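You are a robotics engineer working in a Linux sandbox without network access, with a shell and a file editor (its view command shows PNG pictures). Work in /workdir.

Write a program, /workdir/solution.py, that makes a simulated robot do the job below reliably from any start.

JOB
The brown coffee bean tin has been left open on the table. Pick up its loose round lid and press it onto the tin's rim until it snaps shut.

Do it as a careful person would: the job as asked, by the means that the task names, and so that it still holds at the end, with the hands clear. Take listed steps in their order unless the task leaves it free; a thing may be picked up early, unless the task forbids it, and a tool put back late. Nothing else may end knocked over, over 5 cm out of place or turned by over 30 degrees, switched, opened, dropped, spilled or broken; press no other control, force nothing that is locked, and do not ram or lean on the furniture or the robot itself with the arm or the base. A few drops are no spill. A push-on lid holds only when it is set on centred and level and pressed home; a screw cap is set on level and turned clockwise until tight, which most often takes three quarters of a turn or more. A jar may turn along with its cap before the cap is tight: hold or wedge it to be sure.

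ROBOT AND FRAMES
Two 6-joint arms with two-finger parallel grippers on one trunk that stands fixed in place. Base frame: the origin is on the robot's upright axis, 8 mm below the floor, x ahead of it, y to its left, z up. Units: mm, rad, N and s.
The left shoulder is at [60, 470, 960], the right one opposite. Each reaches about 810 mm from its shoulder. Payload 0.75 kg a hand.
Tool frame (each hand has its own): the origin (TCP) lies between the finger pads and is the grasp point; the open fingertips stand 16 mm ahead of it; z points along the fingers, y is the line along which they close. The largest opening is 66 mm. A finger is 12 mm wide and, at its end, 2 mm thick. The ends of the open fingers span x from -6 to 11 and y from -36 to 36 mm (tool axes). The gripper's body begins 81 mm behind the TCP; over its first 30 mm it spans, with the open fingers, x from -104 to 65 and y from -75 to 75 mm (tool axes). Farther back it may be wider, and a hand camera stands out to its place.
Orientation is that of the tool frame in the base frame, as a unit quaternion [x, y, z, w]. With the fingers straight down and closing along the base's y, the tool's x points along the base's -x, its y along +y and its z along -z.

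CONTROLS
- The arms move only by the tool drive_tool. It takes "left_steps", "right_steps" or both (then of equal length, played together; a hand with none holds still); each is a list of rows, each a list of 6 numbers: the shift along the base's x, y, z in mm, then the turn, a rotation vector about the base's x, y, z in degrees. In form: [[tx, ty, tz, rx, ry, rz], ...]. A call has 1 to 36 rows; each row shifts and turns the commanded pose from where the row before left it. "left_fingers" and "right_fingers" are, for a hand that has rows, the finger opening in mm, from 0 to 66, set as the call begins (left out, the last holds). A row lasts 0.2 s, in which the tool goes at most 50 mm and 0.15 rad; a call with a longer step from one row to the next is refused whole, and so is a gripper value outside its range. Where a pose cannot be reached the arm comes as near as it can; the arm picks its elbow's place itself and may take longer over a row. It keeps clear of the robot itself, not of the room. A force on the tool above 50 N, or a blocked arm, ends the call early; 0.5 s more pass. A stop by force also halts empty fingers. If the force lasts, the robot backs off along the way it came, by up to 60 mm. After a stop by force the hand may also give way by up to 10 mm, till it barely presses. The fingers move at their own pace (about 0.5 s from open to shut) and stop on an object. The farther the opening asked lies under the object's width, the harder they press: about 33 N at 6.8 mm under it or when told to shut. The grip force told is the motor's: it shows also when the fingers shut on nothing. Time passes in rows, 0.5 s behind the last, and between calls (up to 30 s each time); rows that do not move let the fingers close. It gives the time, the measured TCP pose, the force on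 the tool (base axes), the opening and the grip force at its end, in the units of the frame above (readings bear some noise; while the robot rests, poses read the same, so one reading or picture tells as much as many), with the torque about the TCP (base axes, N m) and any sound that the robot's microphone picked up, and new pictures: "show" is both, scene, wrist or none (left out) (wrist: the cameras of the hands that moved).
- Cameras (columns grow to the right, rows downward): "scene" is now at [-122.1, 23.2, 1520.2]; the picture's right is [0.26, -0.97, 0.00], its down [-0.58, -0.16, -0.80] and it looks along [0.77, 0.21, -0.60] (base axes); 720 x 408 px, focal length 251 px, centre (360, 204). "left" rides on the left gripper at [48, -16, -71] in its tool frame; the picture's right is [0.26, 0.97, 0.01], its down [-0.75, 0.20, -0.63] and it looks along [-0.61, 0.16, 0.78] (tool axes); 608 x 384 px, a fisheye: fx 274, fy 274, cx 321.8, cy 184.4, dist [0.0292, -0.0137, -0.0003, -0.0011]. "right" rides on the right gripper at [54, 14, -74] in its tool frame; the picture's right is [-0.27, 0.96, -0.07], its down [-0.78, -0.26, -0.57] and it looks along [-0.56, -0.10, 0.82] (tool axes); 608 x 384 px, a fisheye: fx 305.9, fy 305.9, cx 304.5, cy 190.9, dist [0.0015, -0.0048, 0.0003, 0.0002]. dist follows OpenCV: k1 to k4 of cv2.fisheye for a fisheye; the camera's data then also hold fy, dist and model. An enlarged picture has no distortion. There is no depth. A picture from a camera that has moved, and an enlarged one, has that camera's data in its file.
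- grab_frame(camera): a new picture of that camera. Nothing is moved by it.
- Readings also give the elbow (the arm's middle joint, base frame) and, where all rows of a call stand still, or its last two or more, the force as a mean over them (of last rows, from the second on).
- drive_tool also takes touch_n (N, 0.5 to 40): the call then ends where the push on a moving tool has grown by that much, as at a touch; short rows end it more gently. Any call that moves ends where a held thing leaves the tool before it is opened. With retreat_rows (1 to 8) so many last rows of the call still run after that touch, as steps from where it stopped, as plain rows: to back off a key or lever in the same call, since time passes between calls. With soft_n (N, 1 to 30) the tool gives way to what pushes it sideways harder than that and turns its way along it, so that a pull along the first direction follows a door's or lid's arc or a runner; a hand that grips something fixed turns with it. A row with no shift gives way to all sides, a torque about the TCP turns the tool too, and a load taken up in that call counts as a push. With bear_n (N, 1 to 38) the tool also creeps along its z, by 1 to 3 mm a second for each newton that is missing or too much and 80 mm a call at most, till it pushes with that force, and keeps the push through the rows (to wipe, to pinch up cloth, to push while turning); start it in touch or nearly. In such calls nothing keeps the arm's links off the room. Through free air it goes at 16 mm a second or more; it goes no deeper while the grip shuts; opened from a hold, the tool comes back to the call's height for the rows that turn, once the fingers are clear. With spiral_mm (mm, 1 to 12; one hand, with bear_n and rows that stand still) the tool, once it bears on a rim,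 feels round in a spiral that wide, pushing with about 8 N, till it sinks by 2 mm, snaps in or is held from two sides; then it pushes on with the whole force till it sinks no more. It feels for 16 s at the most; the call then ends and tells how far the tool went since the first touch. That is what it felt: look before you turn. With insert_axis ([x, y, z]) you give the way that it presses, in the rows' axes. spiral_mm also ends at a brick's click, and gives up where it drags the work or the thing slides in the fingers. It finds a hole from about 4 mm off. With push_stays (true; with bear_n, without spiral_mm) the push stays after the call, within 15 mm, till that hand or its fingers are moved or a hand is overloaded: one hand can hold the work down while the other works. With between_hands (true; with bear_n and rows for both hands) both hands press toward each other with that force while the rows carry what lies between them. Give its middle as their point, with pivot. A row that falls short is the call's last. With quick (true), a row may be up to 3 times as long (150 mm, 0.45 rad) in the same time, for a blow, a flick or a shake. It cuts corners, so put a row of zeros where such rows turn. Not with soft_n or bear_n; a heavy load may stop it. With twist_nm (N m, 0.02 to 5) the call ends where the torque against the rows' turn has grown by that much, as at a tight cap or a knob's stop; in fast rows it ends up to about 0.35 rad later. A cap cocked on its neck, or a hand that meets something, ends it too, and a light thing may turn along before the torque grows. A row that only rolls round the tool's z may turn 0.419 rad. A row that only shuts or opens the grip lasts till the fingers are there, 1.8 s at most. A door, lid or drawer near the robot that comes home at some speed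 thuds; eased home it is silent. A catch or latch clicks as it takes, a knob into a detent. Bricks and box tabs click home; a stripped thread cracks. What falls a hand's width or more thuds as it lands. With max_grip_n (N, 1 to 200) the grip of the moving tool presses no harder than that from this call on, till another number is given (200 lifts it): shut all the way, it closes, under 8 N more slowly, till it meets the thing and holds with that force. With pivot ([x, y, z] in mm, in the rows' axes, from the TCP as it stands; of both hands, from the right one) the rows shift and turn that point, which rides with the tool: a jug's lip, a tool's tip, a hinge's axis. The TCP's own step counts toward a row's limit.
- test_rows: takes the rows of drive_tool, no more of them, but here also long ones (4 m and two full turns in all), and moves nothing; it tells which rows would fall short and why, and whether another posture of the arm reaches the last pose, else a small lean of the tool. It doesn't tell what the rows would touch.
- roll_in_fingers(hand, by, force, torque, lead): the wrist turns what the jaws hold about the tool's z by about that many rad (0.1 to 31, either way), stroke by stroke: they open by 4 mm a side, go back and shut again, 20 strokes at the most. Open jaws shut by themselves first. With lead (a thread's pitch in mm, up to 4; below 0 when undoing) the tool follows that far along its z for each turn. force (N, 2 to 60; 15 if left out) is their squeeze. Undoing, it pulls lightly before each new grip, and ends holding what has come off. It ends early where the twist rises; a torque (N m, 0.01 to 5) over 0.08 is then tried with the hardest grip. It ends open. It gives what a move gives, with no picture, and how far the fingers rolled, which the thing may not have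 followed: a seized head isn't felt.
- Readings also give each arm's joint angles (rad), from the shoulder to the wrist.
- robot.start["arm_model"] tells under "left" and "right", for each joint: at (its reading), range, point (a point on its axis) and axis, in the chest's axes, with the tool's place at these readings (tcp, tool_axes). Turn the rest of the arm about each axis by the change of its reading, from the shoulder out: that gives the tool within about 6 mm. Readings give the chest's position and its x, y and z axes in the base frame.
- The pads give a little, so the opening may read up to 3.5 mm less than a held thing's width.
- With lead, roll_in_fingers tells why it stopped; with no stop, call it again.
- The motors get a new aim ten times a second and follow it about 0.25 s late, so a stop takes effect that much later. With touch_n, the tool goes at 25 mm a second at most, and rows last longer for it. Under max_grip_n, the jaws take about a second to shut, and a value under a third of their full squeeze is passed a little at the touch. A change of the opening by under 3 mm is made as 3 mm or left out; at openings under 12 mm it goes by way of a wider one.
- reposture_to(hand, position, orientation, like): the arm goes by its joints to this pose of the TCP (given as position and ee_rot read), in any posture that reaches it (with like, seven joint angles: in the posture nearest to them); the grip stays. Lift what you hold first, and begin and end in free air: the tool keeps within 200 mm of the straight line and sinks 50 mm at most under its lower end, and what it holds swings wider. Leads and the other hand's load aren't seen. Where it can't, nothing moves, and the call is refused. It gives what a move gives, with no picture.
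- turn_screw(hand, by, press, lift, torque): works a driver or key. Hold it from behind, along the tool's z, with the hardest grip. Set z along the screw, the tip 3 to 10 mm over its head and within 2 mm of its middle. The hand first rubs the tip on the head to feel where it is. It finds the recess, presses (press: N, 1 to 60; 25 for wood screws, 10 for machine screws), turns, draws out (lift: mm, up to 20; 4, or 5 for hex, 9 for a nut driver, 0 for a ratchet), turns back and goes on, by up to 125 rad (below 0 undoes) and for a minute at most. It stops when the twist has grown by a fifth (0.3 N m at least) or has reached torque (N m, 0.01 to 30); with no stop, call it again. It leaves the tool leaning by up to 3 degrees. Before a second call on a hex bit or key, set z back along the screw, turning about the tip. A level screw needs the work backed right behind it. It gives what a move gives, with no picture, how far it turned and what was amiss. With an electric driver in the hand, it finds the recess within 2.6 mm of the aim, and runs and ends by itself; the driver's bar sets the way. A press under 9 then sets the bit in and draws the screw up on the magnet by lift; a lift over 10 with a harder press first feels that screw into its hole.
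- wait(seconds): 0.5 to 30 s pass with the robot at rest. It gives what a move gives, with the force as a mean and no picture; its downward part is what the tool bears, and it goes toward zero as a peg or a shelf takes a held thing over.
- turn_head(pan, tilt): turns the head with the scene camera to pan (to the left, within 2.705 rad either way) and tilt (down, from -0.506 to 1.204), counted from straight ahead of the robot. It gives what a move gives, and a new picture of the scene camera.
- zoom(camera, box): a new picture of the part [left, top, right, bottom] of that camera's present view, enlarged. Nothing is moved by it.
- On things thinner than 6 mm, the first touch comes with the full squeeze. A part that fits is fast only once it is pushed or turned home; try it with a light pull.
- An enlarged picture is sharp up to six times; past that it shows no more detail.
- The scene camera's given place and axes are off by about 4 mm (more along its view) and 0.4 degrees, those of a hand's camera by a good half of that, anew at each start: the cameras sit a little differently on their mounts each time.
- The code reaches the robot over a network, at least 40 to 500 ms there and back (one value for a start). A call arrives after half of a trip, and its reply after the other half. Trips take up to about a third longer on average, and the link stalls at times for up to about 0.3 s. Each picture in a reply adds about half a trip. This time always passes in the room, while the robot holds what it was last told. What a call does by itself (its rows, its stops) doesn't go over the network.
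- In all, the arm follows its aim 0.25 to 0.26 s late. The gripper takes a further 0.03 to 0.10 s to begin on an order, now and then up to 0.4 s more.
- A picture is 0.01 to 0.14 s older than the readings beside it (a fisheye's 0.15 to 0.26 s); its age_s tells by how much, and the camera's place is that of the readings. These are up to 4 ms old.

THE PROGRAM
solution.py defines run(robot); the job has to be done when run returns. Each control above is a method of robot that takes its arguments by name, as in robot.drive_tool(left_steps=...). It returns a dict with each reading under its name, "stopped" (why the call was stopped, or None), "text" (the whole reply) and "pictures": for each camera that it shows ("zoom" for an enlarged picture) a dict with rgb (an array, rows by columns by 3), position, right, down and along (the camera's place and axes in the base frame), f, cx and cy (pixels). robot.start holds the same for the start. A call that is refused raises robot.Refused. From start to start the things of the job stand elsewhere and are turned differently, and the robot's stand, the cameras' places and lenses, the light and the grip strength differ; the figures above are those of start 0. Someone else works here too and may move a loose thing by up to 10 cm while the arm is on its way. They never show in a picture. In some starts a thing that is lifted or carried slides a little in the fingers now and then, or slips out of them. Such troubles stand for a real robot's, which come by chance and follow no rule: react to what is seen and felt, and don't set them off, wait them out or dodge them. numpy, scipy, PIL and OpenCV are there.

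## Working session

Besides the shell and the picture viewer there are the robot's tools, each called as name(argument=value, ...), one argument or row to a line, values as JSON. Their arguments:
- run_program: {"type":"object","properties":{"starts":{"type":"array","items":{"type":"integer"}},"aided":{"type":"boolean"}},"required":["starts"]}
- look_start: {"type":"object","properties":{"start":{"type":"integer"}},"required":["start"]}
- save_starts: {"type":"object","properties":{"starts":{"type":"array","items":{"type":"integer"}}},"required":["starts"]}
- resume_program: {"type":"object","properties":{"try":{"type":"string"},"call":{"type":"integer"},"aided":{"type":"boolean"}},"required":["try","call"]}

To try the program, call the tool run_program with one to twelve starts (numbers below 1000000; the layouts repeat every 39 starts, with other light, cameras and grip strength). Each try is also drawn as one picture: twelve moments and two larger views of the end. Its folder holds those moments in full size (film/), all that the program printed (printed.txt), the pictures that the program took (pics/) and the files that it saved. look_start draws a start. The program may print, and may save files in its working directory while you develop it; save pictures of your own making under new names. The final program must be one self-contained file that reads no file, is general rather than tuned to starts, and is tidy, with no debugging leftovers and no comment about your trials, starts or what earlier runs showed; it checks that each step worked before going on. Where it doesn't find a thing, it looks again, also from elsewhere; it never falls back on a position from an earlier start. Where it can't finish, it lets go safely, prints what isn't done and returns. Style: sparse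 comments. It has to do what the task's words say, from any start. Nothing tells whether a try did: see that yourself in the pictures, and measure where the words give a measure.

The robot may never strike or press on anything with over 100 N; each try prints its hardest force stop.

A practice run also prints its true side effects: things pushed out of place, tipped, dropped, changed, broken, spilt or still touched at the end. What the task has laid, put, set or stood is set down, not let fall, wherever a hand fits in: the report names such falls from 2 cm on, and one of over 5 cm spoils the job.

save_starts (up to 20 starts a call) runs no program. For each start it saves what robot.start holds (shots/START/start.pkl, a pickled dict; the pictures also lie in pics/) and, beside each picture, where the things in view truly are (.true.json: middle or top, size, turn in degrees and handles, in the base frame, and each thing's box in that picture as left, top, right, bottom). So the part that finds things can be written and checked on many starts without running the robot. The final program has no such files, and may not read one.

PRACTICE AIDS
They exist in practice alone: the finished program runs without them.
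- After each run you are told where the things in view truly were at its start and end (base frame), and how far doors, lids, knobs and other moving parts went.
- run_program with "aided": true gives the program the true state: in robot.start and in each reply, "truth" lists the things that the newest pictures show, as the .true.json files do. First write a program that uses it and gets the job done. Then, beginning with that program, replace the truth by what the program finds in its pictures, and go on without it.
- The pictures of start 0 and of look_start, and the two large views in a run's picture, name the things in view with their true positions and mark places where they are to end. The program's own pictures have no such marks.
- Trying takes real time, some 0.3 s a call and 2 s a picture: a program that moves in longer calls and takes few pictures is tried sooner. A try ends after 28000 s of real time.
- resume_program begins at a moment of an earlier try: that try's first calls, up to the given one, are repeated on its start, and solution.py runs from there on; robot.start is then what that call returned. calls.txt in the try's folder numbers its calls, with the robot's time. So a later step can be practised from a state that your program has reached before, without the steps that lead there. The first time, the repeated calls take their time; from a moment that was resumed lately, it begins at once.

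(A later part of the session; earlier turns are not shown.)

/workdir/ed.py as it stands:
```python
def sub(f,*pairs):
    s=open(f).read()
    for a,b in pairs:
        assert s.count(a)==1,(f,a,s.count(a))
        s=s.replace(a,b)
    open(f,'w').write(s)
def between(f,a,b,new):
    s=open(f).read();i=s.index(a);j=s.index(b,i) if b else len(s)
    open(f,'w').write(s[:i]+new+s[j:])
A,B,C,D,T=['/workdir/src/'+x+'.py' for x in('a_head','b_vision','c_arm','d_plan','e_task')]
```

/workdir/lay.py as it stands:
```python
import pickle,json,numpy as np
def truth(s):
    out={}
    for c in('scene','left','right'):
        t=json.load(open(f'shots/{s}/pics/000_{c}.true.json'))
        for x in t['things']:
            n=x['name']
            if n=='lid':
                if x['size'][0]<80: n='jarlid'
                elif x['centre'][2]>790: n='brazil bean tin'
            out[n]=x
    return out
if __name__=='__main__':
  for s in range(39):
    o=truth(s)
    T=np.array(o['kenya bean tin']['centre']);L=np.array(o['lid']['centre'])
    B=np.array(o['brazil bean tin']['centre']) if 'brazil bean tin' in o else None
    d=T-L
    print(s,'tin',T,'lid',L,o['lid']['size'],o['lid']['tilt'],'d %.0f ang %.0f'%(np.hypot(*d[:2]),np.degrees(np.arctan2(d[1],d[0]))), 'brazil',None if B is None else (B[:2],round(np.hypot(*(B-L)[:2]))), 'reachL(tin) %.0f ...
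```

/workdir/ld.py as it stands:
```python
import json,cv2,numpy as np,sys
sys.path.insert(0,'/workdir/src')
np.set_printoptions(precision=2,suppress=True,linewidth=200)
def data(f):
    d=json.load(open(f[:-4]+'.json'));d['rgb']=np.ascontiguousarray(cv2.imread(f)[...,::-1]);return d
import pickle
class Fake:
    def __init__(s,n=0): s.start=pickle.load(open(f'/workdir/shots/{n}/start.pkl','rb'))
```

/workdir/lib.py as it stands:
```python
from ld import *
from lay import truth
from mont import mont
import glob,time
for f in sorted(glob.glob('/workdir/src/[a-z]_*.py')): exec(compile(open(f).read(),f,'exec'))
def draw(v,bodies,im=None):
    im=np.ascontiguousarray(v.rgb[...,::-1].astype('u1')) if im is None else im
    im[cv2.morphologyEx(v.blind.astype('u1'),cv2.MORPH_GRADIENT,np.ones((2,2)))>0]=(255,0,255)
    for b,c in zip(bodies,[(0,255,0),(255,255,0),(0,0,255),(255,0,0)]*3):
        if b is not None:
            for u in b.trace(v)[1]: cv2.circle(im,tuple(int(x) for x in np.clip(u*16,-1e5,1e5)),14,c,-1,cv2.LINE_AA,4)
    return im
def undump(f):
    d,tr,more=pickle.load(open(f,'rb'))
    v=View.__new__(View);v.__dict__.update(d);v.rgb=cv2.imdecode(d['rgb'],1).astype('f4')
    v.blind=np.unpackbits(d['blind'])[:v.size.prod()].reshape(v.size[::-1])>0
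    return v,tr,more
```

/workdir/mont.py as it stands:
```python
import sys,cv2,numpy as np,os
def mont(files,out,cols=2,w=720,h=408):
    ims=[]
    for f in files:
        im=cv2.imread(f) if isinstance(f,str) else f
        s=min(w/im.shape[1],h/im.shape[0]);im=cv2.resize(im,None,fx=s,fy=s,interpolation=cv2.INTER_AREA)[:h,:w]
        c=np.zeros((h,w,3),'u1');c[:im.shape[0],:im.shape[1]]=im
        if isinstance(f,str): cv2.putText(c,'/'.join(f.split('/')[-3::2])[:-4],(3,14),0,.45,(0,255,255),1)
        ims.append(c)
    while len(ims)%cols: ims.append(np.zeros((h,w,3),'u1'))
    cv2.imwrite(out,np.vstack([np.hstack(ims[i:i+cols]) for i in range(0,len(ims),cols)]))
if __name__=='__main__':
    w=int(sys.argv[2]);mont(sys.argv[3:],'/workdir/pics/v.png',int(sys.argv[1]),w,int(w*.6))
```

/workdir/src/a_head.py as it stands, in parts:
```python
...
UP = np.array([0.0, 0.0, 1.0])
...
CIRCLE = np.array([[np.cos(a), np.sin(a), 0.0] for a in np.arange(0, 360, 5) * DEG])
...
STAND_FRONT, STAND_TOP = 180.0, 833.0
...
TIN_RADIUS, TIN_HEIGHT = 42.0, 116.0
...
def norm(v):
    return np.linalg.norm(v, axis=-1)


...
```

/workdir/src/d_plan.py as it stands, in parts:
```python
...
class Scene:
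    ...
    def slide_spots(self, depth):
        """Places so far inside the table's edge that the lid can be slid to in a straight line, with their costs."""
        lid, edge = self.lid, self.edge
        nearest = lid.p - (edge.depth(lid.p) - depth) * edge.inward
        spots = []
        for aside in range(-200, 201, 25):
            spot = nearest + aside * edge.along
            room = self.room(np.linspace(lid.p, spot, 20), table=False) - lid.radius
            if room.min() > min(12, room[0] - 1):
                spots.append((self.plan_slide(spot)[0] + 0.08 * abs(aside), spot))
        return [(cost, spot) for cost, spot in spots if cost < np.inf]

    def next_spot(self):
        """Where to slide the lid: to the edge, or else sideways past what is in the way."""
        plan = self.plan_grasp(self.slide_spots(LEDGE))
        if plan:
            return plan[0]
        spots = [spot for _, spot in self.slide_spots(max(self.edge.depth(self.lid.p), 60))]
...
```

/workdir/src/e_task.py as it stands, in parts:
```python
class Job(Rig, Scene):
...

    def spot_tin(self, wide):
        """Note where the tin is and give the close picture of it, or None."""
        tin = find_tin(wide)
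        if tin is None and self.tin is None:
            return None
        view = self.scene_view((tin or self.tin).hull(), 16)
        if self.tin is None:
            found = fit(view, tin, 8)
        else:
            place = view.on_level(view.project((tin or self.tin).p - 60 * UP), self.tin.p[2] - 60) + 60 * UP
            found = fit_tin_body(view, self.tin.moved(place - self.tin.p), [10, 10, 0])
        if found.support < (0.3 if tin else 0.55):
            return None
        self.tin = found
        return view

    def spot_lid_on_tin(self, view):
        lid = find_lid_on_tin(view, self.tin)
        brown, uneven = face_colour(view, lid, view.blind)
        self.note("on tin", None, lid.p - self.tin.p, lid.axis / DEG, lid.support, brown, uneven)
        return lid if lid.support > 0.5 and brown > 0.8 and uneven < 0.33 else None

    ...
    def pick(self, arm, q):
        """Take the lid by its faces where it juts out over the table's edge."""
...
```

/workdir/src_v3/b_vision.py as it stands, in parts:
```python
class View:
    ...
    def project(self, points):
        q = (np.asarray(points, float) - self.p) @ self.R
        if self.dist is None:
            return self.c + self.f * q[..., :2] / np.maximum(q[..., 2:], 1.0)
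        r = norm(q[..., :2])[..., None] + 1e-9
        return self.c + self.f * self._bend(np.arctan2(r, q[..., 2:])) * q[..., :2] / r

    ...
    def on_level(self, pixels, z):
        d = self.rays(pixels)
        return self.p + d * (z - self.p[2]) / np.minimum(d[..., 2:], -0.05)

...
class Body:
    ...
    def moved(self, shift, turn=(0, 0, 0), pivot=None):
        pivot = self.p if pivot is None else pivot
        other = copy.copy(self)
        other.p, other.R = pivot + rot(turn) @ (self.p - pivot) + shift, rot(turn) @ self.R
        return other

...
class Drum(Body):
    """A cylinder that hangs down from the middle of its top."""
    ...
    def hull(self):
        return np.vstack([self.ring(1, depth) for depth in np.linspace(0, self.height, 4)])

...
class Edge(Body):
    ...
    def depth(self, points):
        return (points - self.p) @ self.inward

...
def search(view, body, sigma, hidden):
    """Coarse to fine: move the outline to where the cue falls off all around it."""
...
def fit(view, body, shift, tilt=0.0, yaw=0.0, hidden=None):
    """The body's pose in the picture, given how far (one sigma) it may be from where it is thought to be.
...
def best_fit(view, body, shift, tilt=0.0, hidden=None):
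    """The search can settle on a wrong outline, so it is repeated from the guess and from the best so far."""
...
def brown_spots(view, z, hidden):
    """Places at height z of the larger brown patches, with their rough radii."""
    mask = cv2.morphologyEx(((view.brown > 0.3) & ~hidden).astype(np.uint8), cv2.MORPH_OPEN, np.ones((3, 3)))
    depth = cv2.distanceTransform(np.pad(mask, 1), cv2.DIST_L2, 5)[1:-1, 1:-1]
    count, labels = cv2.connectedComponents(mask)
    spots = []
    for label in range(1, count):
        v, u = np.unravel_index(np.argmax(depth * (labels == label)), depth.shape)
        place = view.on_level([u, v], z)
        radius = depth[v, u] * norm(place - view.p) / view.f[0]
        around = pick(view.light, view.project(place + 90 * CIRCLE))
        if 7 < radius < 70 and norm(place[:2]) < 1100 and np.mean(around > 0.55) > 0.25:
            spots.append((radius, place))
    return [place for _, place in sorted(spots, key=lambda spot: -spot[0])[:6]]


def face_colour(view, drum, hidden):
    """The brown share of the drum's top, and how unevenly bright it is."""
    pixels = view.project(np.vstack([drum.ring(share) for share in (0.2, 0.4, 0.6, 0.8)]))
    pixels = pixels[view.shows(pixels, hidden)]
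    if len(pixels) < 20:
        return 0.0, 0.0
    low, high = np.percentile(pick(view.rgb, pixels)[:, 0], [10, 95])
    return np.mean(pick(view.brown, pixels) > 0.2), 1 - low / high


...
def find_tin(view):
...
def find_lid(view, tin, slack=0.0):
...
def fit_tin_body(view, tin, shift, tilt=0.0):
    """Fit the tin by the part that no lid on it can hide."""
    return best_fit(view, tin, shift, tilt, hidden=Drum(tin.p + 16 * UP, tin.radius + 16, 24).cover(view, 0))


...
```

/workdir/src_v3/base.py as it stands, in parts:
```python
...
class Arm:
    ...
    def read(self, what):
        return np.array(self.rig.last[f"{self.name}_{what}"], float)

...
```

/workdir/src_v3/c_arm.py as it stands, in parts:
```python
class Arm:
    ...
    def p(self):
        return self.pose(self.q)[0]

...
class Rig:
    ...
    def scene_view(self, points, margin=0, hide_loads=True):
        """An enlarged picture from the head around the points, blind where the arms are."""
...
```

View /workdir/pics/v.png

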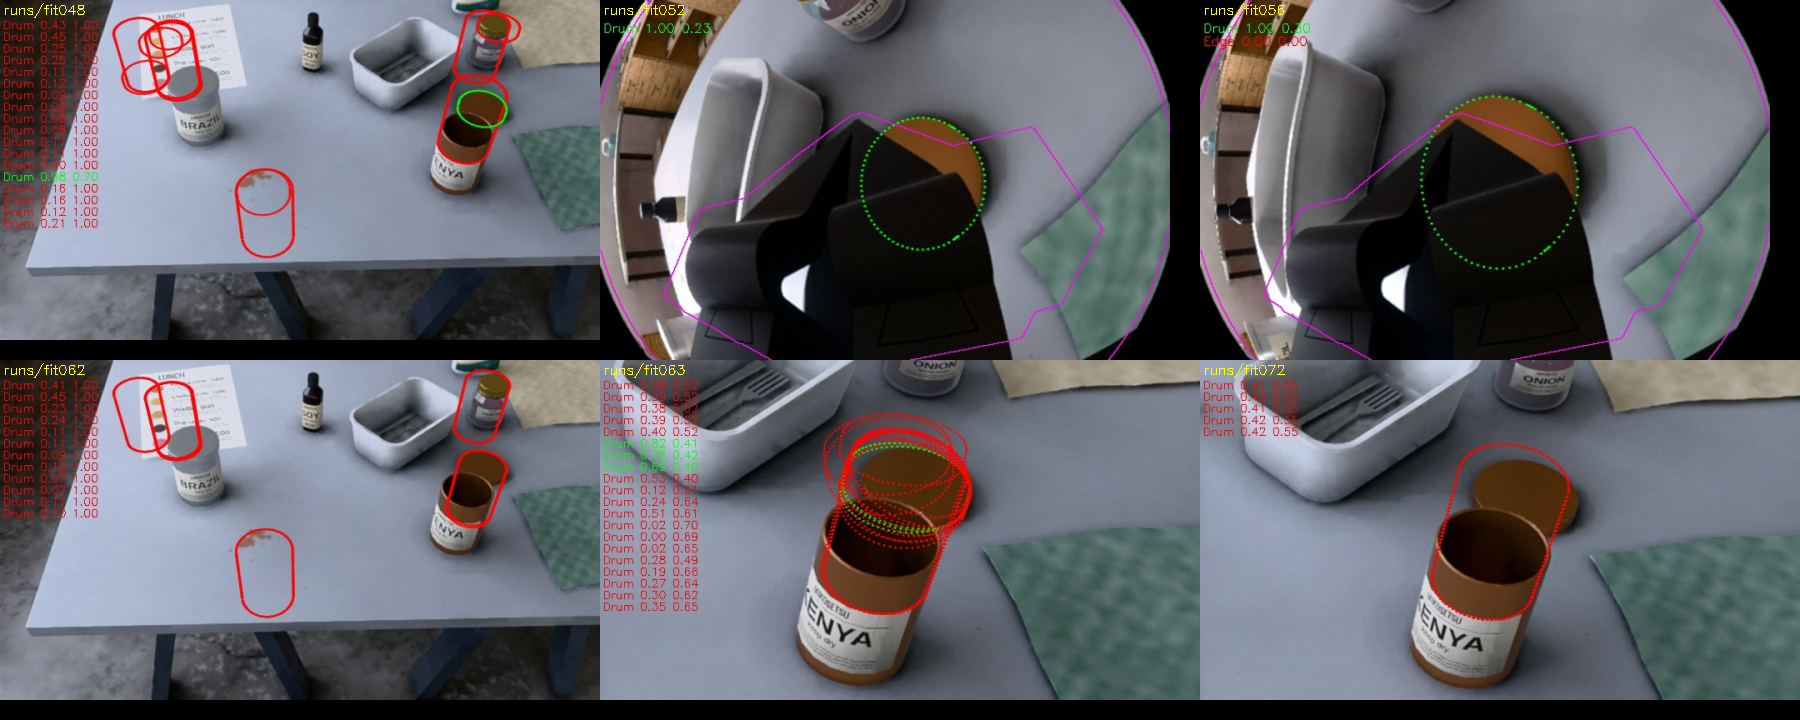

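```bash
cd /workdir && cat > e7.py <<'E'
from ed import *
between(B,"    count, labels = cv2.connectedComponents(mask)","def face_colour",'''    spots = []
    while len(spots) < 8 and depth.max() > 4:
        v, u = np.unravel_index(np.argmax(depth), depth.shape)
        place = view.on_level([u, v], z)
        radius = depth[v, u] * norm(place - view.p) / view.f[0]
        around = pick(view.light, view.project(place + 90 * CIRCLE))
        if 7 < radius < 70 and norm(place[:2]) < 1100 and np.mean(around > 0.55) > 0.25:
            spots.append(place)
        cv2.circle(depth, (int(u), int(v)), int(1.2 * depth[v, u]) + 10, 0, -1)
    return spots


''')
sub(B,("cv2.DIST_L2, 5)[1:-1, 1:-1]","cv2.DIST_L2, 5)[1:-1, 1:-1].copy()"),
('"""Places at height z of the larger brown patches, with their rough radii."""','"""Places at height z in the thick of the larger brown patches."""'))
between(T,"    def spot_tin","    def spot_lid_on_tin",'''    def spot_tin(self, wide):
        """Note where the tin is and give the close picture of it, or None."""
        looks = [self.look_at_tin(self.tin)] if self.tin else []
        if not looks or looks[0][0].support < 0.65:
            guess = find_tin(wide)
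            looks += [self.look_at_tin(guess)] if guess else []
        tin, view = max(looks, key=lambda look: look[0].support, default=(None, None))
        if tin is None or tin.support < 0.45:
            return None
        self.tin = tin
        return view

    def look_at_tin(self, guess):
        """The tin's height is taken from the first look, when no lid is on it."""
        view = self.scene_view(guess.hull(), 16)
        if self.tin is None:
            return best_fit(view, guess, 8), view
        place = view.on_level(view.project(guess.p - 60 * UP), self.tin.p[2] - 60) + 60 * UP
        return fit_tin_body(view, self.tin.moved(place - self.tin.p), [10, 10, 0]), view

''')
E
python3 e7.py; cat > t10.py <<'E'
from lib import *
from multiprocessing import Pool
def one(f):
    v,tr,more=undump(f)
    t=time.time();tin=find_tin(v)
    T=np.array(tr['tin']['centre'])+58*UP if 'tin' in tr else 0*UP
    lid=tin and find_lid(v,tin)
    return f[5:],tin and (tin.p-T).round(),tin and round(tin.support,2),lid and round(lid.support,2),round(time.time()-t,1)
fs=[sorted(glob.glob(d+'/head*.pkl'))[0] for r in('029','031','035','038') for d in sorted(glob.glob(f'runs/{r}_*'))]+['runs/038_start1/head048.pkl','runs/038_start1/head062.pkl']
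cv2.setNumThreads(0)
for r in map(one,fs):
    if r[1] is None or r[3] is None or norm(r[1])>16 or r[2]<.6 or 'start1/' in r[0]: print(*r)
print(len(fs))
E
time python3 t10.py
```

```text
029_start10/head006.pkl [ 11. -11. -10.] 0.95 0.92 2.2
031_start16/head006.pkl [ 13.  -8. -11.] 0.98 1.0 1.2
031_start18/head006.pkl [ 13. -10.  -3.] 0.92 0.94 2.1
031_start22/head006.pkl [17. -2. -9.] 0.98 1.0 1.8
031_start25/head006.pkl [ 10.  -9. -10.] 0.83 0.94 1.4
031_start26/head006.pkl [17. -0. -1.] 0.95 0.92 2.1
035_start29/head006.pkl [ 11.  -1. -13.] 0.86 0.92 1.8
035_start31/head006.pkl [ 15.   0. -12.] 0.98 0.95 2.1
038_start1/head006.pkl [ 4. -8. -8.] 0.92 0.94 1.8
038_start1/head048.pkl [116. -67. -56.] 0.45 None 2.0
038_start1/head062.pkl [116. -67. -56.] 0.45 None 2.0
43
real	1m22.606s
user	2m39.980s
sys	0m3.800s
```

```bash
cd /workdir && cat > e7.py <<'E'
from ed import *
between(B,"def find_tin(view)","def find_lid(view",'''def find_tin(view):
    found = []
    for place, shift in product(brown_spots(view, STAND_TOP, view.blind), (6, 20)):
        tin = Drum(place, TIN_RADIUS, TIN_HEIGHT)
        tin = fit(view, fit(view, tin, [1.5 * shift, shift, shift]), shift)
        if tin.support > 0.45 and tin.seen > 0.5 and face_colour(view, tin, view.blind)[0] > 0.75:
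            found.append(tin)
    return max(found, key=lambda tin: tin.support, default=None)


''')
E
python3 e7.py; sed -i 's/norm(r\[1\])>16/norm(r[1])>22/' t10.py; time python3 t10.py; for r in 029 031 035; do for d in runs/${r}_*; do grep -m1 survey $d/log.txt | python3 -c "
import sys,re,numpy as np
l=sys.stdin.read();a=np.array(re.search(r'\[(.*?)\]',l)[1].split(),float);b=np.array(eval(re.search(r'tin\[(.*?)\]',l)[1]));print((a-b-[0,0,58]).round(),end=' ')"; done; done
```

```text
038_start1/head006.pkl [ 3. -8. -7.] 0.92 0.94 3.3
038_start1/head048.pkl [ 5. -8. -9.] 0.95 1.0 3.7
038_start1/head062.pkl [ 5. -8. -9.] 0.95 1.0 3.7
43
[ 4. -9. -1.] [ 9. -5. -3.] [-6.  5. -0.] [ -6.   1. -11.] [ 7. 11. -5.] [ 3.  2. -5.] [ 2.  4. -2.] [-2. -1. -5.] [ 9. -7. -6.] [-10.  -6.  -8.] [  8. -10.   2.] [-0. -4.  2.] [-5. -4. -4.] [11. -1. -2.] [8. 3. 7.] [7. 1. 2.] [ 6. -9. -5.] [14.  1.  2.] [-0. -4.  2.] [7. 1. 2.] [-5.  6.  1.] [ 2.  8. -4.] [ 7. -1. -8.] [-0. -4.  1.] [10.  2. -8.] [ 3. -2. -9.] [-2. -5. -9.] [-3.  2.  5.] [ 6. -3. -7.] [  0. -12.   1.] 
real	2m26.809s
user	4m43.880s
sys	0m7.676s
```

```bash
cd /workdir && cat mk.sh && wc -l src/*.py && cat src/a_head.py src/b_vision.py
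```

```text
cd /workdir
case $1 in
 dbg) cat src/[a-z]_*.py src/dbg.py src/dbg2.py > solution.py;;
 exp) cat src/[a-z]_*.py src/dbg.py src/dbg2.py src/exp.py > solution.py;;
 *) cat src/[a-z]_*.py | python3 -c "
import sys,re
s=sys.stdin.read()
s=re.sub(r'(?m)^ *self\.note\(.*\n','',s).replace('    def note(self, *what):\n        pass\n\n','')
sys.stdout.write(s)" > solution.py;;
esac
python3 -m py_compile solution.py
   86 src/a_head.py
  432 src/b_vision.py
  170 src/base.py
  254 src/c_arm.py
  179 src/d_plan.py
   32 src/dbg.py
   59 src/dbg2.py
  428 src/e_task.py
   19 src/exp.py
 1659 total
"""Shut the open brown tin with its push-on lid.

The lid is wider than the jaws, so it is slid part way over the table's edge, taken by its
faces, laid on the rim, pushed onto its seat and pressed home with the shut fingers.
"""
import copy
from contextlib import suppress
from functools import cached_property
from itertools import product

import cv2
import numpy as np
from scipy.optimize import least_squares
from scipy.spatial.transform import Rotation

UP = np.array([0.0, 0.0, 1.0])
DEG = np.pi / 180
CIRCLE = np.array([[np.cos(a), np.sin(a), 0.0] for a in np.arange(0, 360, 5) * DEG])
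RANDOM = np.random.default_rng(0)
TIP = 14.0
FISHEYE_FIELD = 1.1
STAND_FRONT, STAND_TOP = 180.0, 833.0
WORKSPACE = np.array([[250, 430, 720], [250, -430, 720], [850, 0, 850]])
LID_RADIUS, LID_HEIGHT, LID_PLATE = 45.5, 12.0, 3.0
TIN_RADIUS, TIN_HEIGHT = 42.0, 116.0
HOVER = 85.0  # fingertips over what they are about to touch
LEDGE = 18.0  # the lid's middle inside the table's edge, for the grasp
HOLD_BACK = 12.0  # the sliding fingers behind the lid's middle
BITE = 4.5  # fingertips past the lid's rim; deeper, the rim sinks in behind the pads
JAWS_READY = 32.0
FLAT_HOLD = LID_HEIGHT - 2.2  # the least opening with the rim on the pads
LAY_SHORT = 7.0  # the lid's middle short of the tin's as it is let go
SEATED = 3.5  # the most jut of a lid that lies on its seat
NOSE, NOSE_RADIUS = np.array([2.5, 0.0, 10.0]), 6.0  # the shut fingertips as a ball, in the tool's frame
WEDGE = np.linspace(list(product((-3, 8), (-2, 2), [16])), list(product((-10, 13), (-13, 13), [-8]))).reshape(-1, 3)


class Setback(Exception):
    """A step did not work out."""


def expect(fact, otherwise):
    if not fact:
        raise Setback(otherwise)


def unit(v):
    v = np.asarray(v, float)
    return v / (np.linalg.norm(v, axis=-1, keepdims=True) + 1e-12)


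def norm(v):
    return np.linalg.norm(v, axis=-1)


def flat(v):
    return np.asarray(v, float) * [1, 1, 0]


def rot(vector):
    return Rotation.from_rotvec(vector).as_matrix()


def rotvec(matrix):
    return Rotation.from_matrix(matrix).as_rotvec()


def heading(angle):
    return np.array([np.cos(angle), np.sin(angle), 0.0])


def bearing(v):
    return np.arctan2(v[1], v[0])


def turn_between(a, b):
    return unit(np.cross(a, b)) * np.arccos(np.clip(a @ b, -1, 1))


def attitude(azimuth, dip, side):
    """Tool axes with the fingers dipped and closing in the upright plane; side +1 has y up."""
    z = heading(azimuth) * np.cos(dip) - UP * np.sin(dip)
    x = side * heading(azimuth + np.pi / 2)
    return np.column_stack([x, np.cross(z, x), z])


class View:
    """A picture with its camera."""

    def __init__(self, data):
        self.rgb = cv2.GaussianBlur(np.asarray(data["rgb"], np.float32), (0, 0), 0.7)
        self.p = np.array(data["position"], float)
        self.R = Rotation.from_matrix(np.column_stack([data["right"], data["down"], data["along"]])).as_matrix()
        self.f = np.array([data["f"], data.get("fy", data["f"])], float)
        self.c = np.array([data["cx"], data["cy"]], float) - 0.5
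        self.dist = np.array(data["dist"], float) if data.get("model") == "fisheye" else None
        self.size = np.array(self.rgb.shape[1::-1])
        self.blind = np.zeros(self.rgb.shape[:2], bool)

    def _bend(self, theta):
        return theta * (1 + sum(k * theta ** (2 * i + 2) for i, k in enumerate(self.dist)))

    def project(self, points):
        q = (np.asarray(points, float) - self.p) @ self.R
        if self.dist is None:
            return self.c + self.f * q[..., :2] / np.maximum(q[..., 2:], 1.0)
        r = norm(q[..., :2])[..., None] + 1e-9
        return self.c + self.f * self._bend(np.arctan2(r, q[..., 2:])) * q[..., :2] / r

    def rays(self, pixels):
        q = (np.asarray(pixels, float) - self.c) / self.f
        r = norm(q)[..., None] + 1e-9
        theta = np.arctan(r)
        for _ in range(0 if self.dist is None else 8):
            theta = theta + r - self._bend(theta)
        return np.concatenate([q / r * np.sin(theta), np.cos(theta)], -1) @ self.R.T

    def on_level(self, pixels, z):
        d = self.rays(pixels)
        return self.p + d * (z - self.p[2]) / np.minimum(d[..., 2:], -0.05)

    def cover(self, points, grow=0):
        """Mask of the convex shape that the points span in the picture."""
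        mask = np.zeros(self.blind.shape, np.uint8)
        hull = cv2.convexHull(np.clip(self.project(points), -5000, 5000).round().astype(np.int32))
        cv2.fillConvexPoly(mask, hull, 1)
        if grow:
            cv2.polylines(mask, [hull], True, int(grow > 0), 2 * abs(grow))
        return mask > 0

    def shows(self, pixels, hidden):
        inside = ((pixels > 3) & (pixels < self.size - 4)).all(-1)
        return inside & ~pick(hidden, pixels)

    @cached_property
    def all_rays(self):
        return self.rays(np.dstack(np.meshgrid(*map(np.arange, self.size))))

    @cached_property
    def white(self):
        pixels = self.rgb[::4, ::4].reshape(-1, 3)
        least = pixels.min(1)
        return np.median(pixels[least >= np.percentile(least, 80)], axis=0)

    @cached_property
    def light(self):
        return (self.rgb / self.white).mean(2)

    @cached_property
    def dark(self):
        return 1 - self.light

    @cached_property
    def brown(self):
        r, g, b = np.log(self.rgb / self.white + 0.04).transpose(2, 0, 1)
        return np.clip(np.minimum(1.9 * (r - g), 1.3 * (r - b)), 0, 1.2)


def pick(image, pixels):
    u = np.clip(np.rint(pixels[..., 0]).astype(int), 0, image.shape[1] - 1)
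    v = np.clip(np.rint(pixels[..., 1]).astype(int), 0, image.shape[0] - 1)
    return image[v, u]


def sample(image, pixels):
    grid = pixels.astype(np.float32)
    return cv2.remap(image, grid[..., 0], grid[..., 1], cv2.INTER_LINEAR, borderMode=cv2.BORDER_REPLICATE)


class Body:
    """A rigid shape whose outline can be fitted to a picture. The map named by cue falls across it."""

    cue = "brown"
    support = 0.0
    seen = 0.0

    def __init__(self, p, R):
        self.p, self.R = np.array(p, float), R

    def moved(self, shift, turn=(0, 0, 0), pivot=None):
        pivot = self.p if pivot is None else pivot
        other = copy.copy(self)
        other.p, other.R = pivot + rot(turn) @ (self.p - pivot) + shift, rot(turn) @ self.R
        return other

    def held_at(self, p, R):
        """This body, given in a tool's frame, with the tool at a pose."""
        return self.moved(p, rotvec(R), np.zeros(3))

    def place(self, local):
        return self.p + np.asarray(local, float) @ self.R.T

    def trace(self, view):
        """Outline points, their pixels and the outward normals in the picture."""
        points, tangents, inner = self.outline((view.p - self.p) @ self.R)
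        pixels = view.project(self.place(points))
        normals = unit(view.project(self.place(points + 0.1 * tangents)) - pixels)[:, ::-1] * [1, -1]
        normals *= np.sign((normals * (pixels - view.project(self.place(inner)))).sum(1, keepdims=True))
        return self.place(points), pixels, normals


class Drum(Body):
    """A cylinder that hangs down from the middle of its top."""

    def __init__(self, p, radius, height, R=np.eye(3)):
        super().__init__(p, R)
        self.radius, self.height = radius, height

    @property
    def axis(self):
        return self.R[:, 2]

    def ring(self, share=1.0, depth=0.0):
        return self.place(CIRCLE * self.radius * share - UP * depth)

    def hull(self):
        return np.vstack([self.ring(1, depth) for depth in np.linspace(0, self.height, 4)])

    def cover(self, view, margin):
        """Mask of the drum in the picture, grown by a margin in mm."""
        eye, rays = (view.p - self.p) @ self.R, view.all_rays @ self.R + 1e-9
        ends = (np.array([margin, -self.height - margin]) - eye[2]) / rays[..., 2:]
        nearest = np.clip(-(rays[..., :2] @ eye[:2]) / norm(rays[..., :2]) ** 2, ends.min(2), ends.max(2))
        return (nearest > 0) & (norm(eye[:2] + nearest[..., None] * rays[..., :2]) < self.radius + margin)

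    def outline(self, eye):
        facing = CIRCLE @ eye > self.radius
        top, foot = CIRCLE[facing != (eye[2] > 0)], CIRCLE[facing != (eye[2] < -self.height)]
        points = [top * self.radius, foot * self.radius - UP * self.height]
        tangents = [np.cross(UP, top), np.cross(UP, foot)]
        depths = np.linspace(2, self.height - 2, max(4, int(self.height / 4)))[:, None]
        for side in (1, -1):
            flank = heading(bearing(eye) + side * np.arccos(min(1.0, self.radius / norm(eye[:2]))))
            if facing.any():
                points.append(flank * self.radius - UP * depths)
                tangents.append(UP + 0 * depths)
        return np.vstack(points), np.vstack(tangents), -UP * self.height / 2


class OpenTin(Drum):
    """A drum whose outline takes in the near edge of its mouth."""

    def outline(self, eye):
        points, tangents, inner = super().outline(eye)
        mouth = CIRCLE[CIRCLE @ eye > self.radius] * (self.radius - 2.5)
        return (np.vstack([points, mouth]), np.vstack([tangents, unit(np.cross(UP, mouth))]),
                np.vstack([0 * points + inner, 0 * mouth]))


class Edge(Body):
    """The table's upper edge: x points into the table, y runs along it."""

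    cue = "light"

    @property
    def inward(self):
        return self.R[:, 0]

    @property
    def along(self):
        return self.R[:, 1]

    def depth(self, points):
        return (points - self.p) @ self.inward

    def outline(self, eye):
        points = np.outer(np.linspace(-260, 260, 105), [0, 1, 0])
        return points, 0 * points + [0, 1, 0], points + [5, 0, 0]


class Fingers(Body):
    """The ends of both fingers, as the hand's own camera sees them."""

    cue = "dark"
    LINES = np.array([[[8.5, 3.8, 13], [15.2, 18.2, -20]], [[-2.9, 0.3, 13], [-20.1, 5.0, -35]]])

    def __init__(self, p, R, opening):
        super().__init__(p, R)
        self.opening = opening

    def both(self, local):
        local = np.asarray(local, float) + [0, self.opening / 2, 0]
        return local, local * [1, -1, 1]

    def outline(self, eye):
        points = np.vstack([np.linspace(a, b, 16) for a, b in self.LINES])
        tangents = np.repeat(unit(self.LINES[:, 1] - self.LINES[:, 0]), 16, axis=0)
        inner = 0 * points + self.LINES.mean((0, 1))
        return np.vstack(self.both(points)), np.vstack([tangents, tangents * [1, -1, 1]]), np.vstack(self.both(inner))

    def cover(self, view, grow):
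        wedge = [[x, y, z] for z, sides, thick in ((16, (-4, 9), 2), (-5, (-9, 13), 14), (-25, (-15, 16), 26),
                                                   (-58, (-24, 16), 36)) for x in sides for y in (0, thick)]
        knuckle = [[x, y, z] for x in (-14, 16) for y in (20, 46) for z in (-26, -55)]
        return np.any([view.cover(self.place(part), grow) for shape in (wedge, knuckle)
                       for part in self.both(shape)], axis=0)


def pixel_rates(view, body, points, sigma):
    """How the points' pixels move with the body's six motions, each in units of its sigma."""
    moves = np.concatenate([np.eye(3)[:, None] + 0 * points, np.cross(np.eye(3)[:, None], points - body.p)])
    return (view.project(points + 1e-3 * sigma[:, None, None] * moves) - view.project(points)) / 1e-3


def search(view, body, sigma, hidden):
    """Coarse to fine: move the outline to where the cue falls off all around it."""
    cue, seen = getattr(view, body.cue), (~hidden).astype(np.float32)
    state, spread = np.zeros(6), np.eye(6)
    pose = body
    for blur in (6, 4, 3, 2, 1.5):
        soft = cv2.GaussianBlur(cue * seen, (0, 0), blur) / (cv2.GaussianBlur(seen, (0, 0), blur) + 1e-3)
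        fall = -np.dstack(np.gradient(soft)[::-1]) * seen[..., None] * blur
        fall[[0, -1]] = fall[:, [0, -1]] = 0
        core = cv2.erode(cue * seen, np.ones((2 * int(blur) + 1,) * 2), borderValue=0)
        within = np.clip(4 * core - 1.2, 0, 1) * (body.cue == "brown")
        points, pixels, normals = pose.trace(view)
        rates, base = pixel_rates(view, pose, points, sigma), state
        for count in (4000 if blur == 6 else 800, 800):
            trials = RANDOM.multivariate_normal(state, spread, count)
            at = pixels + np.tensordot(trials - base, rates, 1)
            match = np.tanh(8 * (pick(fall, at) * normals).sum(2)) - pick(within, at)
            score = match.mean(1) - 0.004 * (trials ** 2).sum(1)
            best = trials[np.argsort(-score)[:30]]
            state, spread = best.mean(0), 1.3 * np.cov(best.T) + 0.1 * spread
        pose = body.moved(*np.split(state * sigma, 2))
    return state


def find_edges(view, cue, pixels, normals, reach):
    """For each outline pixel, the offset along its normal to the likeliest edge, and that edge's weight."""
    steps = np.arange(-reach - 3, reach + 3.1, 0.5)
    at = pixels[:, None] + steps[:, None] * normals[:, None]
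    beside = normals[:, None, ::-1] * [1, -1]
    rgb = sum(sample(view.rgb, at + k * beside) for k in (-1, 0, 1)) / 3
    level = sum(sample(cue, at + k * beside) for k in (-1, 0, 1)) / 3
    contrast = norm(rgb[:, 8:-4] - rgb[:, 4:-8]) / view.white.mean()
    fall = np.clip((level[:, 1:-11] - level[:, 11:-1]) / 0.25, 0, 1)
    rows = np.arange(len(pixels))
    peaks = (contrast[:, 1:-1] >= contrast[:, :-2]) & (contrast[:, 1:-1] >= contrast[:, 2:])
    score = peaks * (np.minimum(contrast / 0.12, 1) * fall)[:, 1:-1]
    k = np.argmax(score * (1 + 0.3 * contrast[:, 1:-1] - 0.3 * np.abs(steps[7:-7]) / reach), axis=1)
    a, b, c = (contrast[rows, k + i] for i in range(3))
    return steps[k + 7] + np.clip(0.25 * (c - a) / (2 * b - a - c + 1e-6), -0.25, 0.25), score[rows, k]


def fit(view, body, shift, tilt=0.0, yaw=0.0, hidden=None):
    """The body's pose in the picture, given how far (one sigma) it may be from where it is thought to be.

    The result tells the share of its outline that is in sight (seen), and of that on a true edge (support).
    """
    hidden = view.blind if hidden is None else view.blind | hidden
    sigma = np.r_[shift * np.ones(3), tilt, tilt, yaw] + 1e-6
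    state = search(view, body, sigma, hidden)
    for reach in (5, 4, 3, 2, 2):
        pose = body.moved(*np.split(state * sigma, 2))
        points, pixels, normals = pose.trace(view)
        shown = view.shows(pixels, hidden)
        offsets, weights = find_edges(view, getattr(view, body.cue), pixels, normals, reach)
        rates = (pixel_rates(view, pose, points, sigma) * normals).sum(2).T
        step = np.zeros(6)
        for _ in range(5):
            w = shown * weights / (1 + ((offsets - rates @ step) / (0.3 * reach)) ** 2)
            step = np.linalg.solve(rates.T * w @ rates + np.eye(6), rates.T * w @ offsets - state)
        state = state + step
    pose = body.moved(*np.split(state * sigma, 2))
    hits = shown & (weights > 0.3) & (np.abs(offsets - rates @ step) < 1.2)
    pose.seen, pose.support = shown.mean(), hits.sum() / max(shown.sum(), 12)
    return pose


def best_fit(view, body, shift, tilt=0.0, hidden=None):
    """The search can settle on a wrong outline, so it is repeated from the guess and from the best so far."""
    best = fit(view, body, shift, tilt, hidden=hidden)
    for again in range(4):
        if best.support < 0.95:
            found = fit(view, body if again % 2 else best, shift, tilt, hidden=hidden)
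            best = max(best, found, key=lambda pose: pose.support)
    return best


def brown_spots(view, z, hidden):
    """Places at height z in the thick of the larger brown patches."""
    mask = cv2.morphologyEx(((view.brown > 0.3) & ~hidden).astype(np.uint8), cv2.MORPH_OPEN, np.ones((3, 3)))
    depth = cv2.distanceTransform(np.pad(mask, 1), cv2.DIST_L2, 5)[1:-1, 1:-1].copy()
    spots = []
    while len(spots) < 8 and depth.max() > 4:
        v, u = np.unravel_index(np.argmax(depth), depth.shape)
        place = view.on_level([u, v], z)
        radius = depth[v, u] * norm(place - view.p) / view.f[0]
        around = pick(view.light, view.project(place + 90 * CIRCLE))
        if 7 < radius < 70 and norm(place[:2]) < 1100 and np.mean(around > 0.55) > 0.25:
            spots.append(place)
        cv2.circle(depth, (int(u), int(v)), int(1.2 * depth[v, u]) + 10, 0, -1)
    return spots


def face_colour(view, drum, hidden):
    """The brown share of the drum's top, and how unevenly bright it is."""
    pixels = view.project(np.vstack([drum.ring(share) for share in (0.2, 0.4, 0.6, 0.8)]))
    pixels = pixels[view.shows(pixels, hidden)]
    if len(pixels) < 20:
        return 0.0, 0.0
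    low, high = np.percentile(pick(view.rgb, pixels)[:, 0], [10, 95])
    return np.mean(pick(view.brown, pixels) > 0.2), 1 - low / high


def shows_hollow(view, lid, hidden):
    """Upside down, a lid shows its inner wall, in another shade than its floor."""
    far = CIRCLE @ unit(flat(lid.p - view.p)) > 0.5
    wall, floor = view.project(lid.ring(0.92, 6)[far]), view.project(lid.ring(0.8, 10)[far])
    shade = np.log(cv2.GaussianBlur(view.light, (0, 0), 1.5) + 0.02)
    steps = np.abs(pick(shade, wall) - pick(shade, floor))[view.shows(wall, hidden) & view.shows(floor, hidden)]
    return steps.sum() > 0.12 * len(steps)


def find_tin(view):
    found = []
    for place, shift in product(brown_spots(view, STAND_TOP, view.blind), (6, 20)):
        tin = Drum(place, TIN_RADIUS, TIN_HEIGHT)
        tin = fit(view, fit(view, tin, [1.5 * shift, shift, shift]), shift)
        if tin.support > 0.45 and tin.seen > 0.5 and face_colour(view, tin, view.blind)[0] > 0.75:
            found.append(tin)
    return max(found, key=lambda tin: tin.support, default=None)


def find_lid(view, tin, slack=0.0):
    hidden = view.blind | tin.cover(view, 4)
    found = []
    for place in brown_spots(view, tin.p[2] - tin.height + LID_HEIGHT, hidden):
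        lid = Drum(place, LID_RADIUS, LID_HEIGHT)
        lid = fit(view, lid, [20, 20, 2 + 200 * slack], slack, hidden=hidden)
        clear = lid.seen > 0.3 and lid.support > 0.85 - 0.2 * lid.seen
        if clear and norm(lid.p[:2]) < 850 and face_colour(view, lid, hidden)[0] > 0.85:
            found.append(lid)
    return max(found, key=lambda lid: lid.support * lid.seen, default=None)


def fit_tin_body(view, tin, shift, tilt=0.0):
    """Fit the tin by the part that no lid on it can hide."""
    return best_fit(view, tin, shift, tilt, hidden=Drum(tin.p + 16 * UP, tin.radius + 16, 24).cover(view, 0))


def lid_on(tin, offset):
    """The lid as it rests on the rim: off centre, it slopes down to the side where it juts out."""
    gaps = (0, 2, 5, 15, 30)
    R = rot(np.interp(norm(offset), gaps, (0, 7, 9.5, 12, 18)) * DEG * np.cross(UP, unit(offset))) @ tin.R
    middle = tin.p + offset + np.interp(norm(offset), gaps, (-0.5, 3, 4, 4.5, 2.5)) * UP
    return Drum(middle + LID_HEIGHT / 2 * R[:, 2], LID_RADIUS, LID_HEIGHT, R)


def find_lid_on_tin(view, tin):
    offsets = np.vstack([0 * UP, 4 * CIRCLE[::12], 18 * CIRCLE[::9]])
    hidden = Drum(tin.p - 12 * UP, tin.radius, tin.height - 12).cover(view, 1)
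    beyond = (view.brown > 0.3) & ~view.blind & ~tin.cover(view, 2) & Drum(tin.p + 20 * UP, 80, 40).cover(view, 0)

    def merit(lid):
        cover = lid.cover(view, 1)
        return lid.support - 4 * (beyond & ~cover).sum() / (cover.sum() + 1)

    return max((fit(view, lid_on(tin, offset), [4, 4, 2], 2 * DEG, hidden=hidden) for offset in offsets), key=merit)


def jut(lid, tin):
    """Which way the lid is off its seat, by its place and its slope; short where it is seated."""
    return flat(0.35 * (lid.p - tin.p) + lid.radius * (lid.axis - tin.axis))


def find_edge(view, near, table_z, hidden):
    """The table's edge that faces the robot and is nearest to a place on the table."""
    soft = cv2.GaussianBlur(view.light, (0, 0), 1.2)
    fall = -np.dstack(np.gradient(soft)[::-1]) * ~hidden[..., None]
    fall[[0, -1]] = fall[:, [0, -1]] = 0
    near = np.array([near[0], near[1], table_z])
    gaps, run = np.arange(-10, 330, 2.0), np.linspace(-260, 260, 53)
    best = (0, None)
    for angle in np.arange(-70, 70, 0.7) * DEG:
        inward = heading(angle)
        points = near - gaps[:, None, None] * inward + run[:, None] * heading(angle + np.pi / 2)
        pixels = view.project(points)
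        normals = unit(pixels[:, -1] - pixels[:, 0])[:, None, ::-1] * [1, -1]
        bright = pick(soft, pixels - 5 * normals) > 0.5
        score = (np.tanh(25 * (pick(fall, pixels) * normals).sum(2)) * (0.6 + 0.4 * bright)).mean(1)
        if score.max() > best[0]:
            best = (score.max(), angle, score)
    if best[0] < 0.25:
        return None
    top, angle, score = best
    # The top's side shows as a second line just beyond its upper edge.
    k = int(np.argmax(score))
    peaks = [i for i in range(max(1, k - 18), k) if score[i] > 0.35 * top and score[i] >= score[i - 1:i + 2].max()]
    edge = Edge(near - gaps[min(peaks + [k])] * heading(angle), rot(angle * UP))
    return fit(view, edge, [1, 1, 0], yaw=0.005, hidden=hidden)


def find_other_tins(view, tin, edge, hidden):
    """Shut tins of any colour, found by their outline."""
    soft = cv2.GaussianBlur(np.log(view.light + 0.05), (0, 0), 0.8)
    slope = np.dstack(np.gradient(soft)[::-1]) * ~hidden[..., None]
    slope[[0, -1]] = slope[:, [0, -1]] = 0
    radius, height = tin.radius * LID_RADIUS / TIN_RADIUS, tin.height + LID_PLATE
    ring, foot = CIRCLE[::3], CIRCLE[21:52:3]
    flanks = np.array([[0, side * tin.radius, -depth] for side in (1, -1) for depth in np.linspace(20, height - 8, 8)])
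    outline = np.vstack([radius * ring, tin.radius * foot - height * UP, flanks])
    tangents = np.vstack([np.cross(UP, ring), np.cross(UP, foot), 0 * flanks + UP])
    tops = edge.place(list(product(np.arange(30, 420, 3.0), np.arange(-450, 450, 3.0), [height])))
    away = unit(flat(tops - view.p))
    axes = np.stack([away, np.cross(UP, away), 0 * away + UP], axis=1)
    pixels = view.project(tops[:, None] + outline @ axes)
    normals = unit(view.project(tops[:, None] + (outline + tangents) @ axes) - pixels)[..., ::-1] * [1, -1]
    slopes = pick(slope, pixels)
    across = np.abs((slopes * normals).sum(2))
    score = (np.tanh(100 * across) * (across / (norm(slopes) + 1e-6)) ** 8).mean(1)
    found = []
    while score.max() > 0.5 and len(found) < 3:
        found.append(Drum(tops[np.argmax(score)], radius, height))
        found[-1].support = score.max()
        score[norm(tops - found[-1].p) < 2 * radius] = 0
    return found
```

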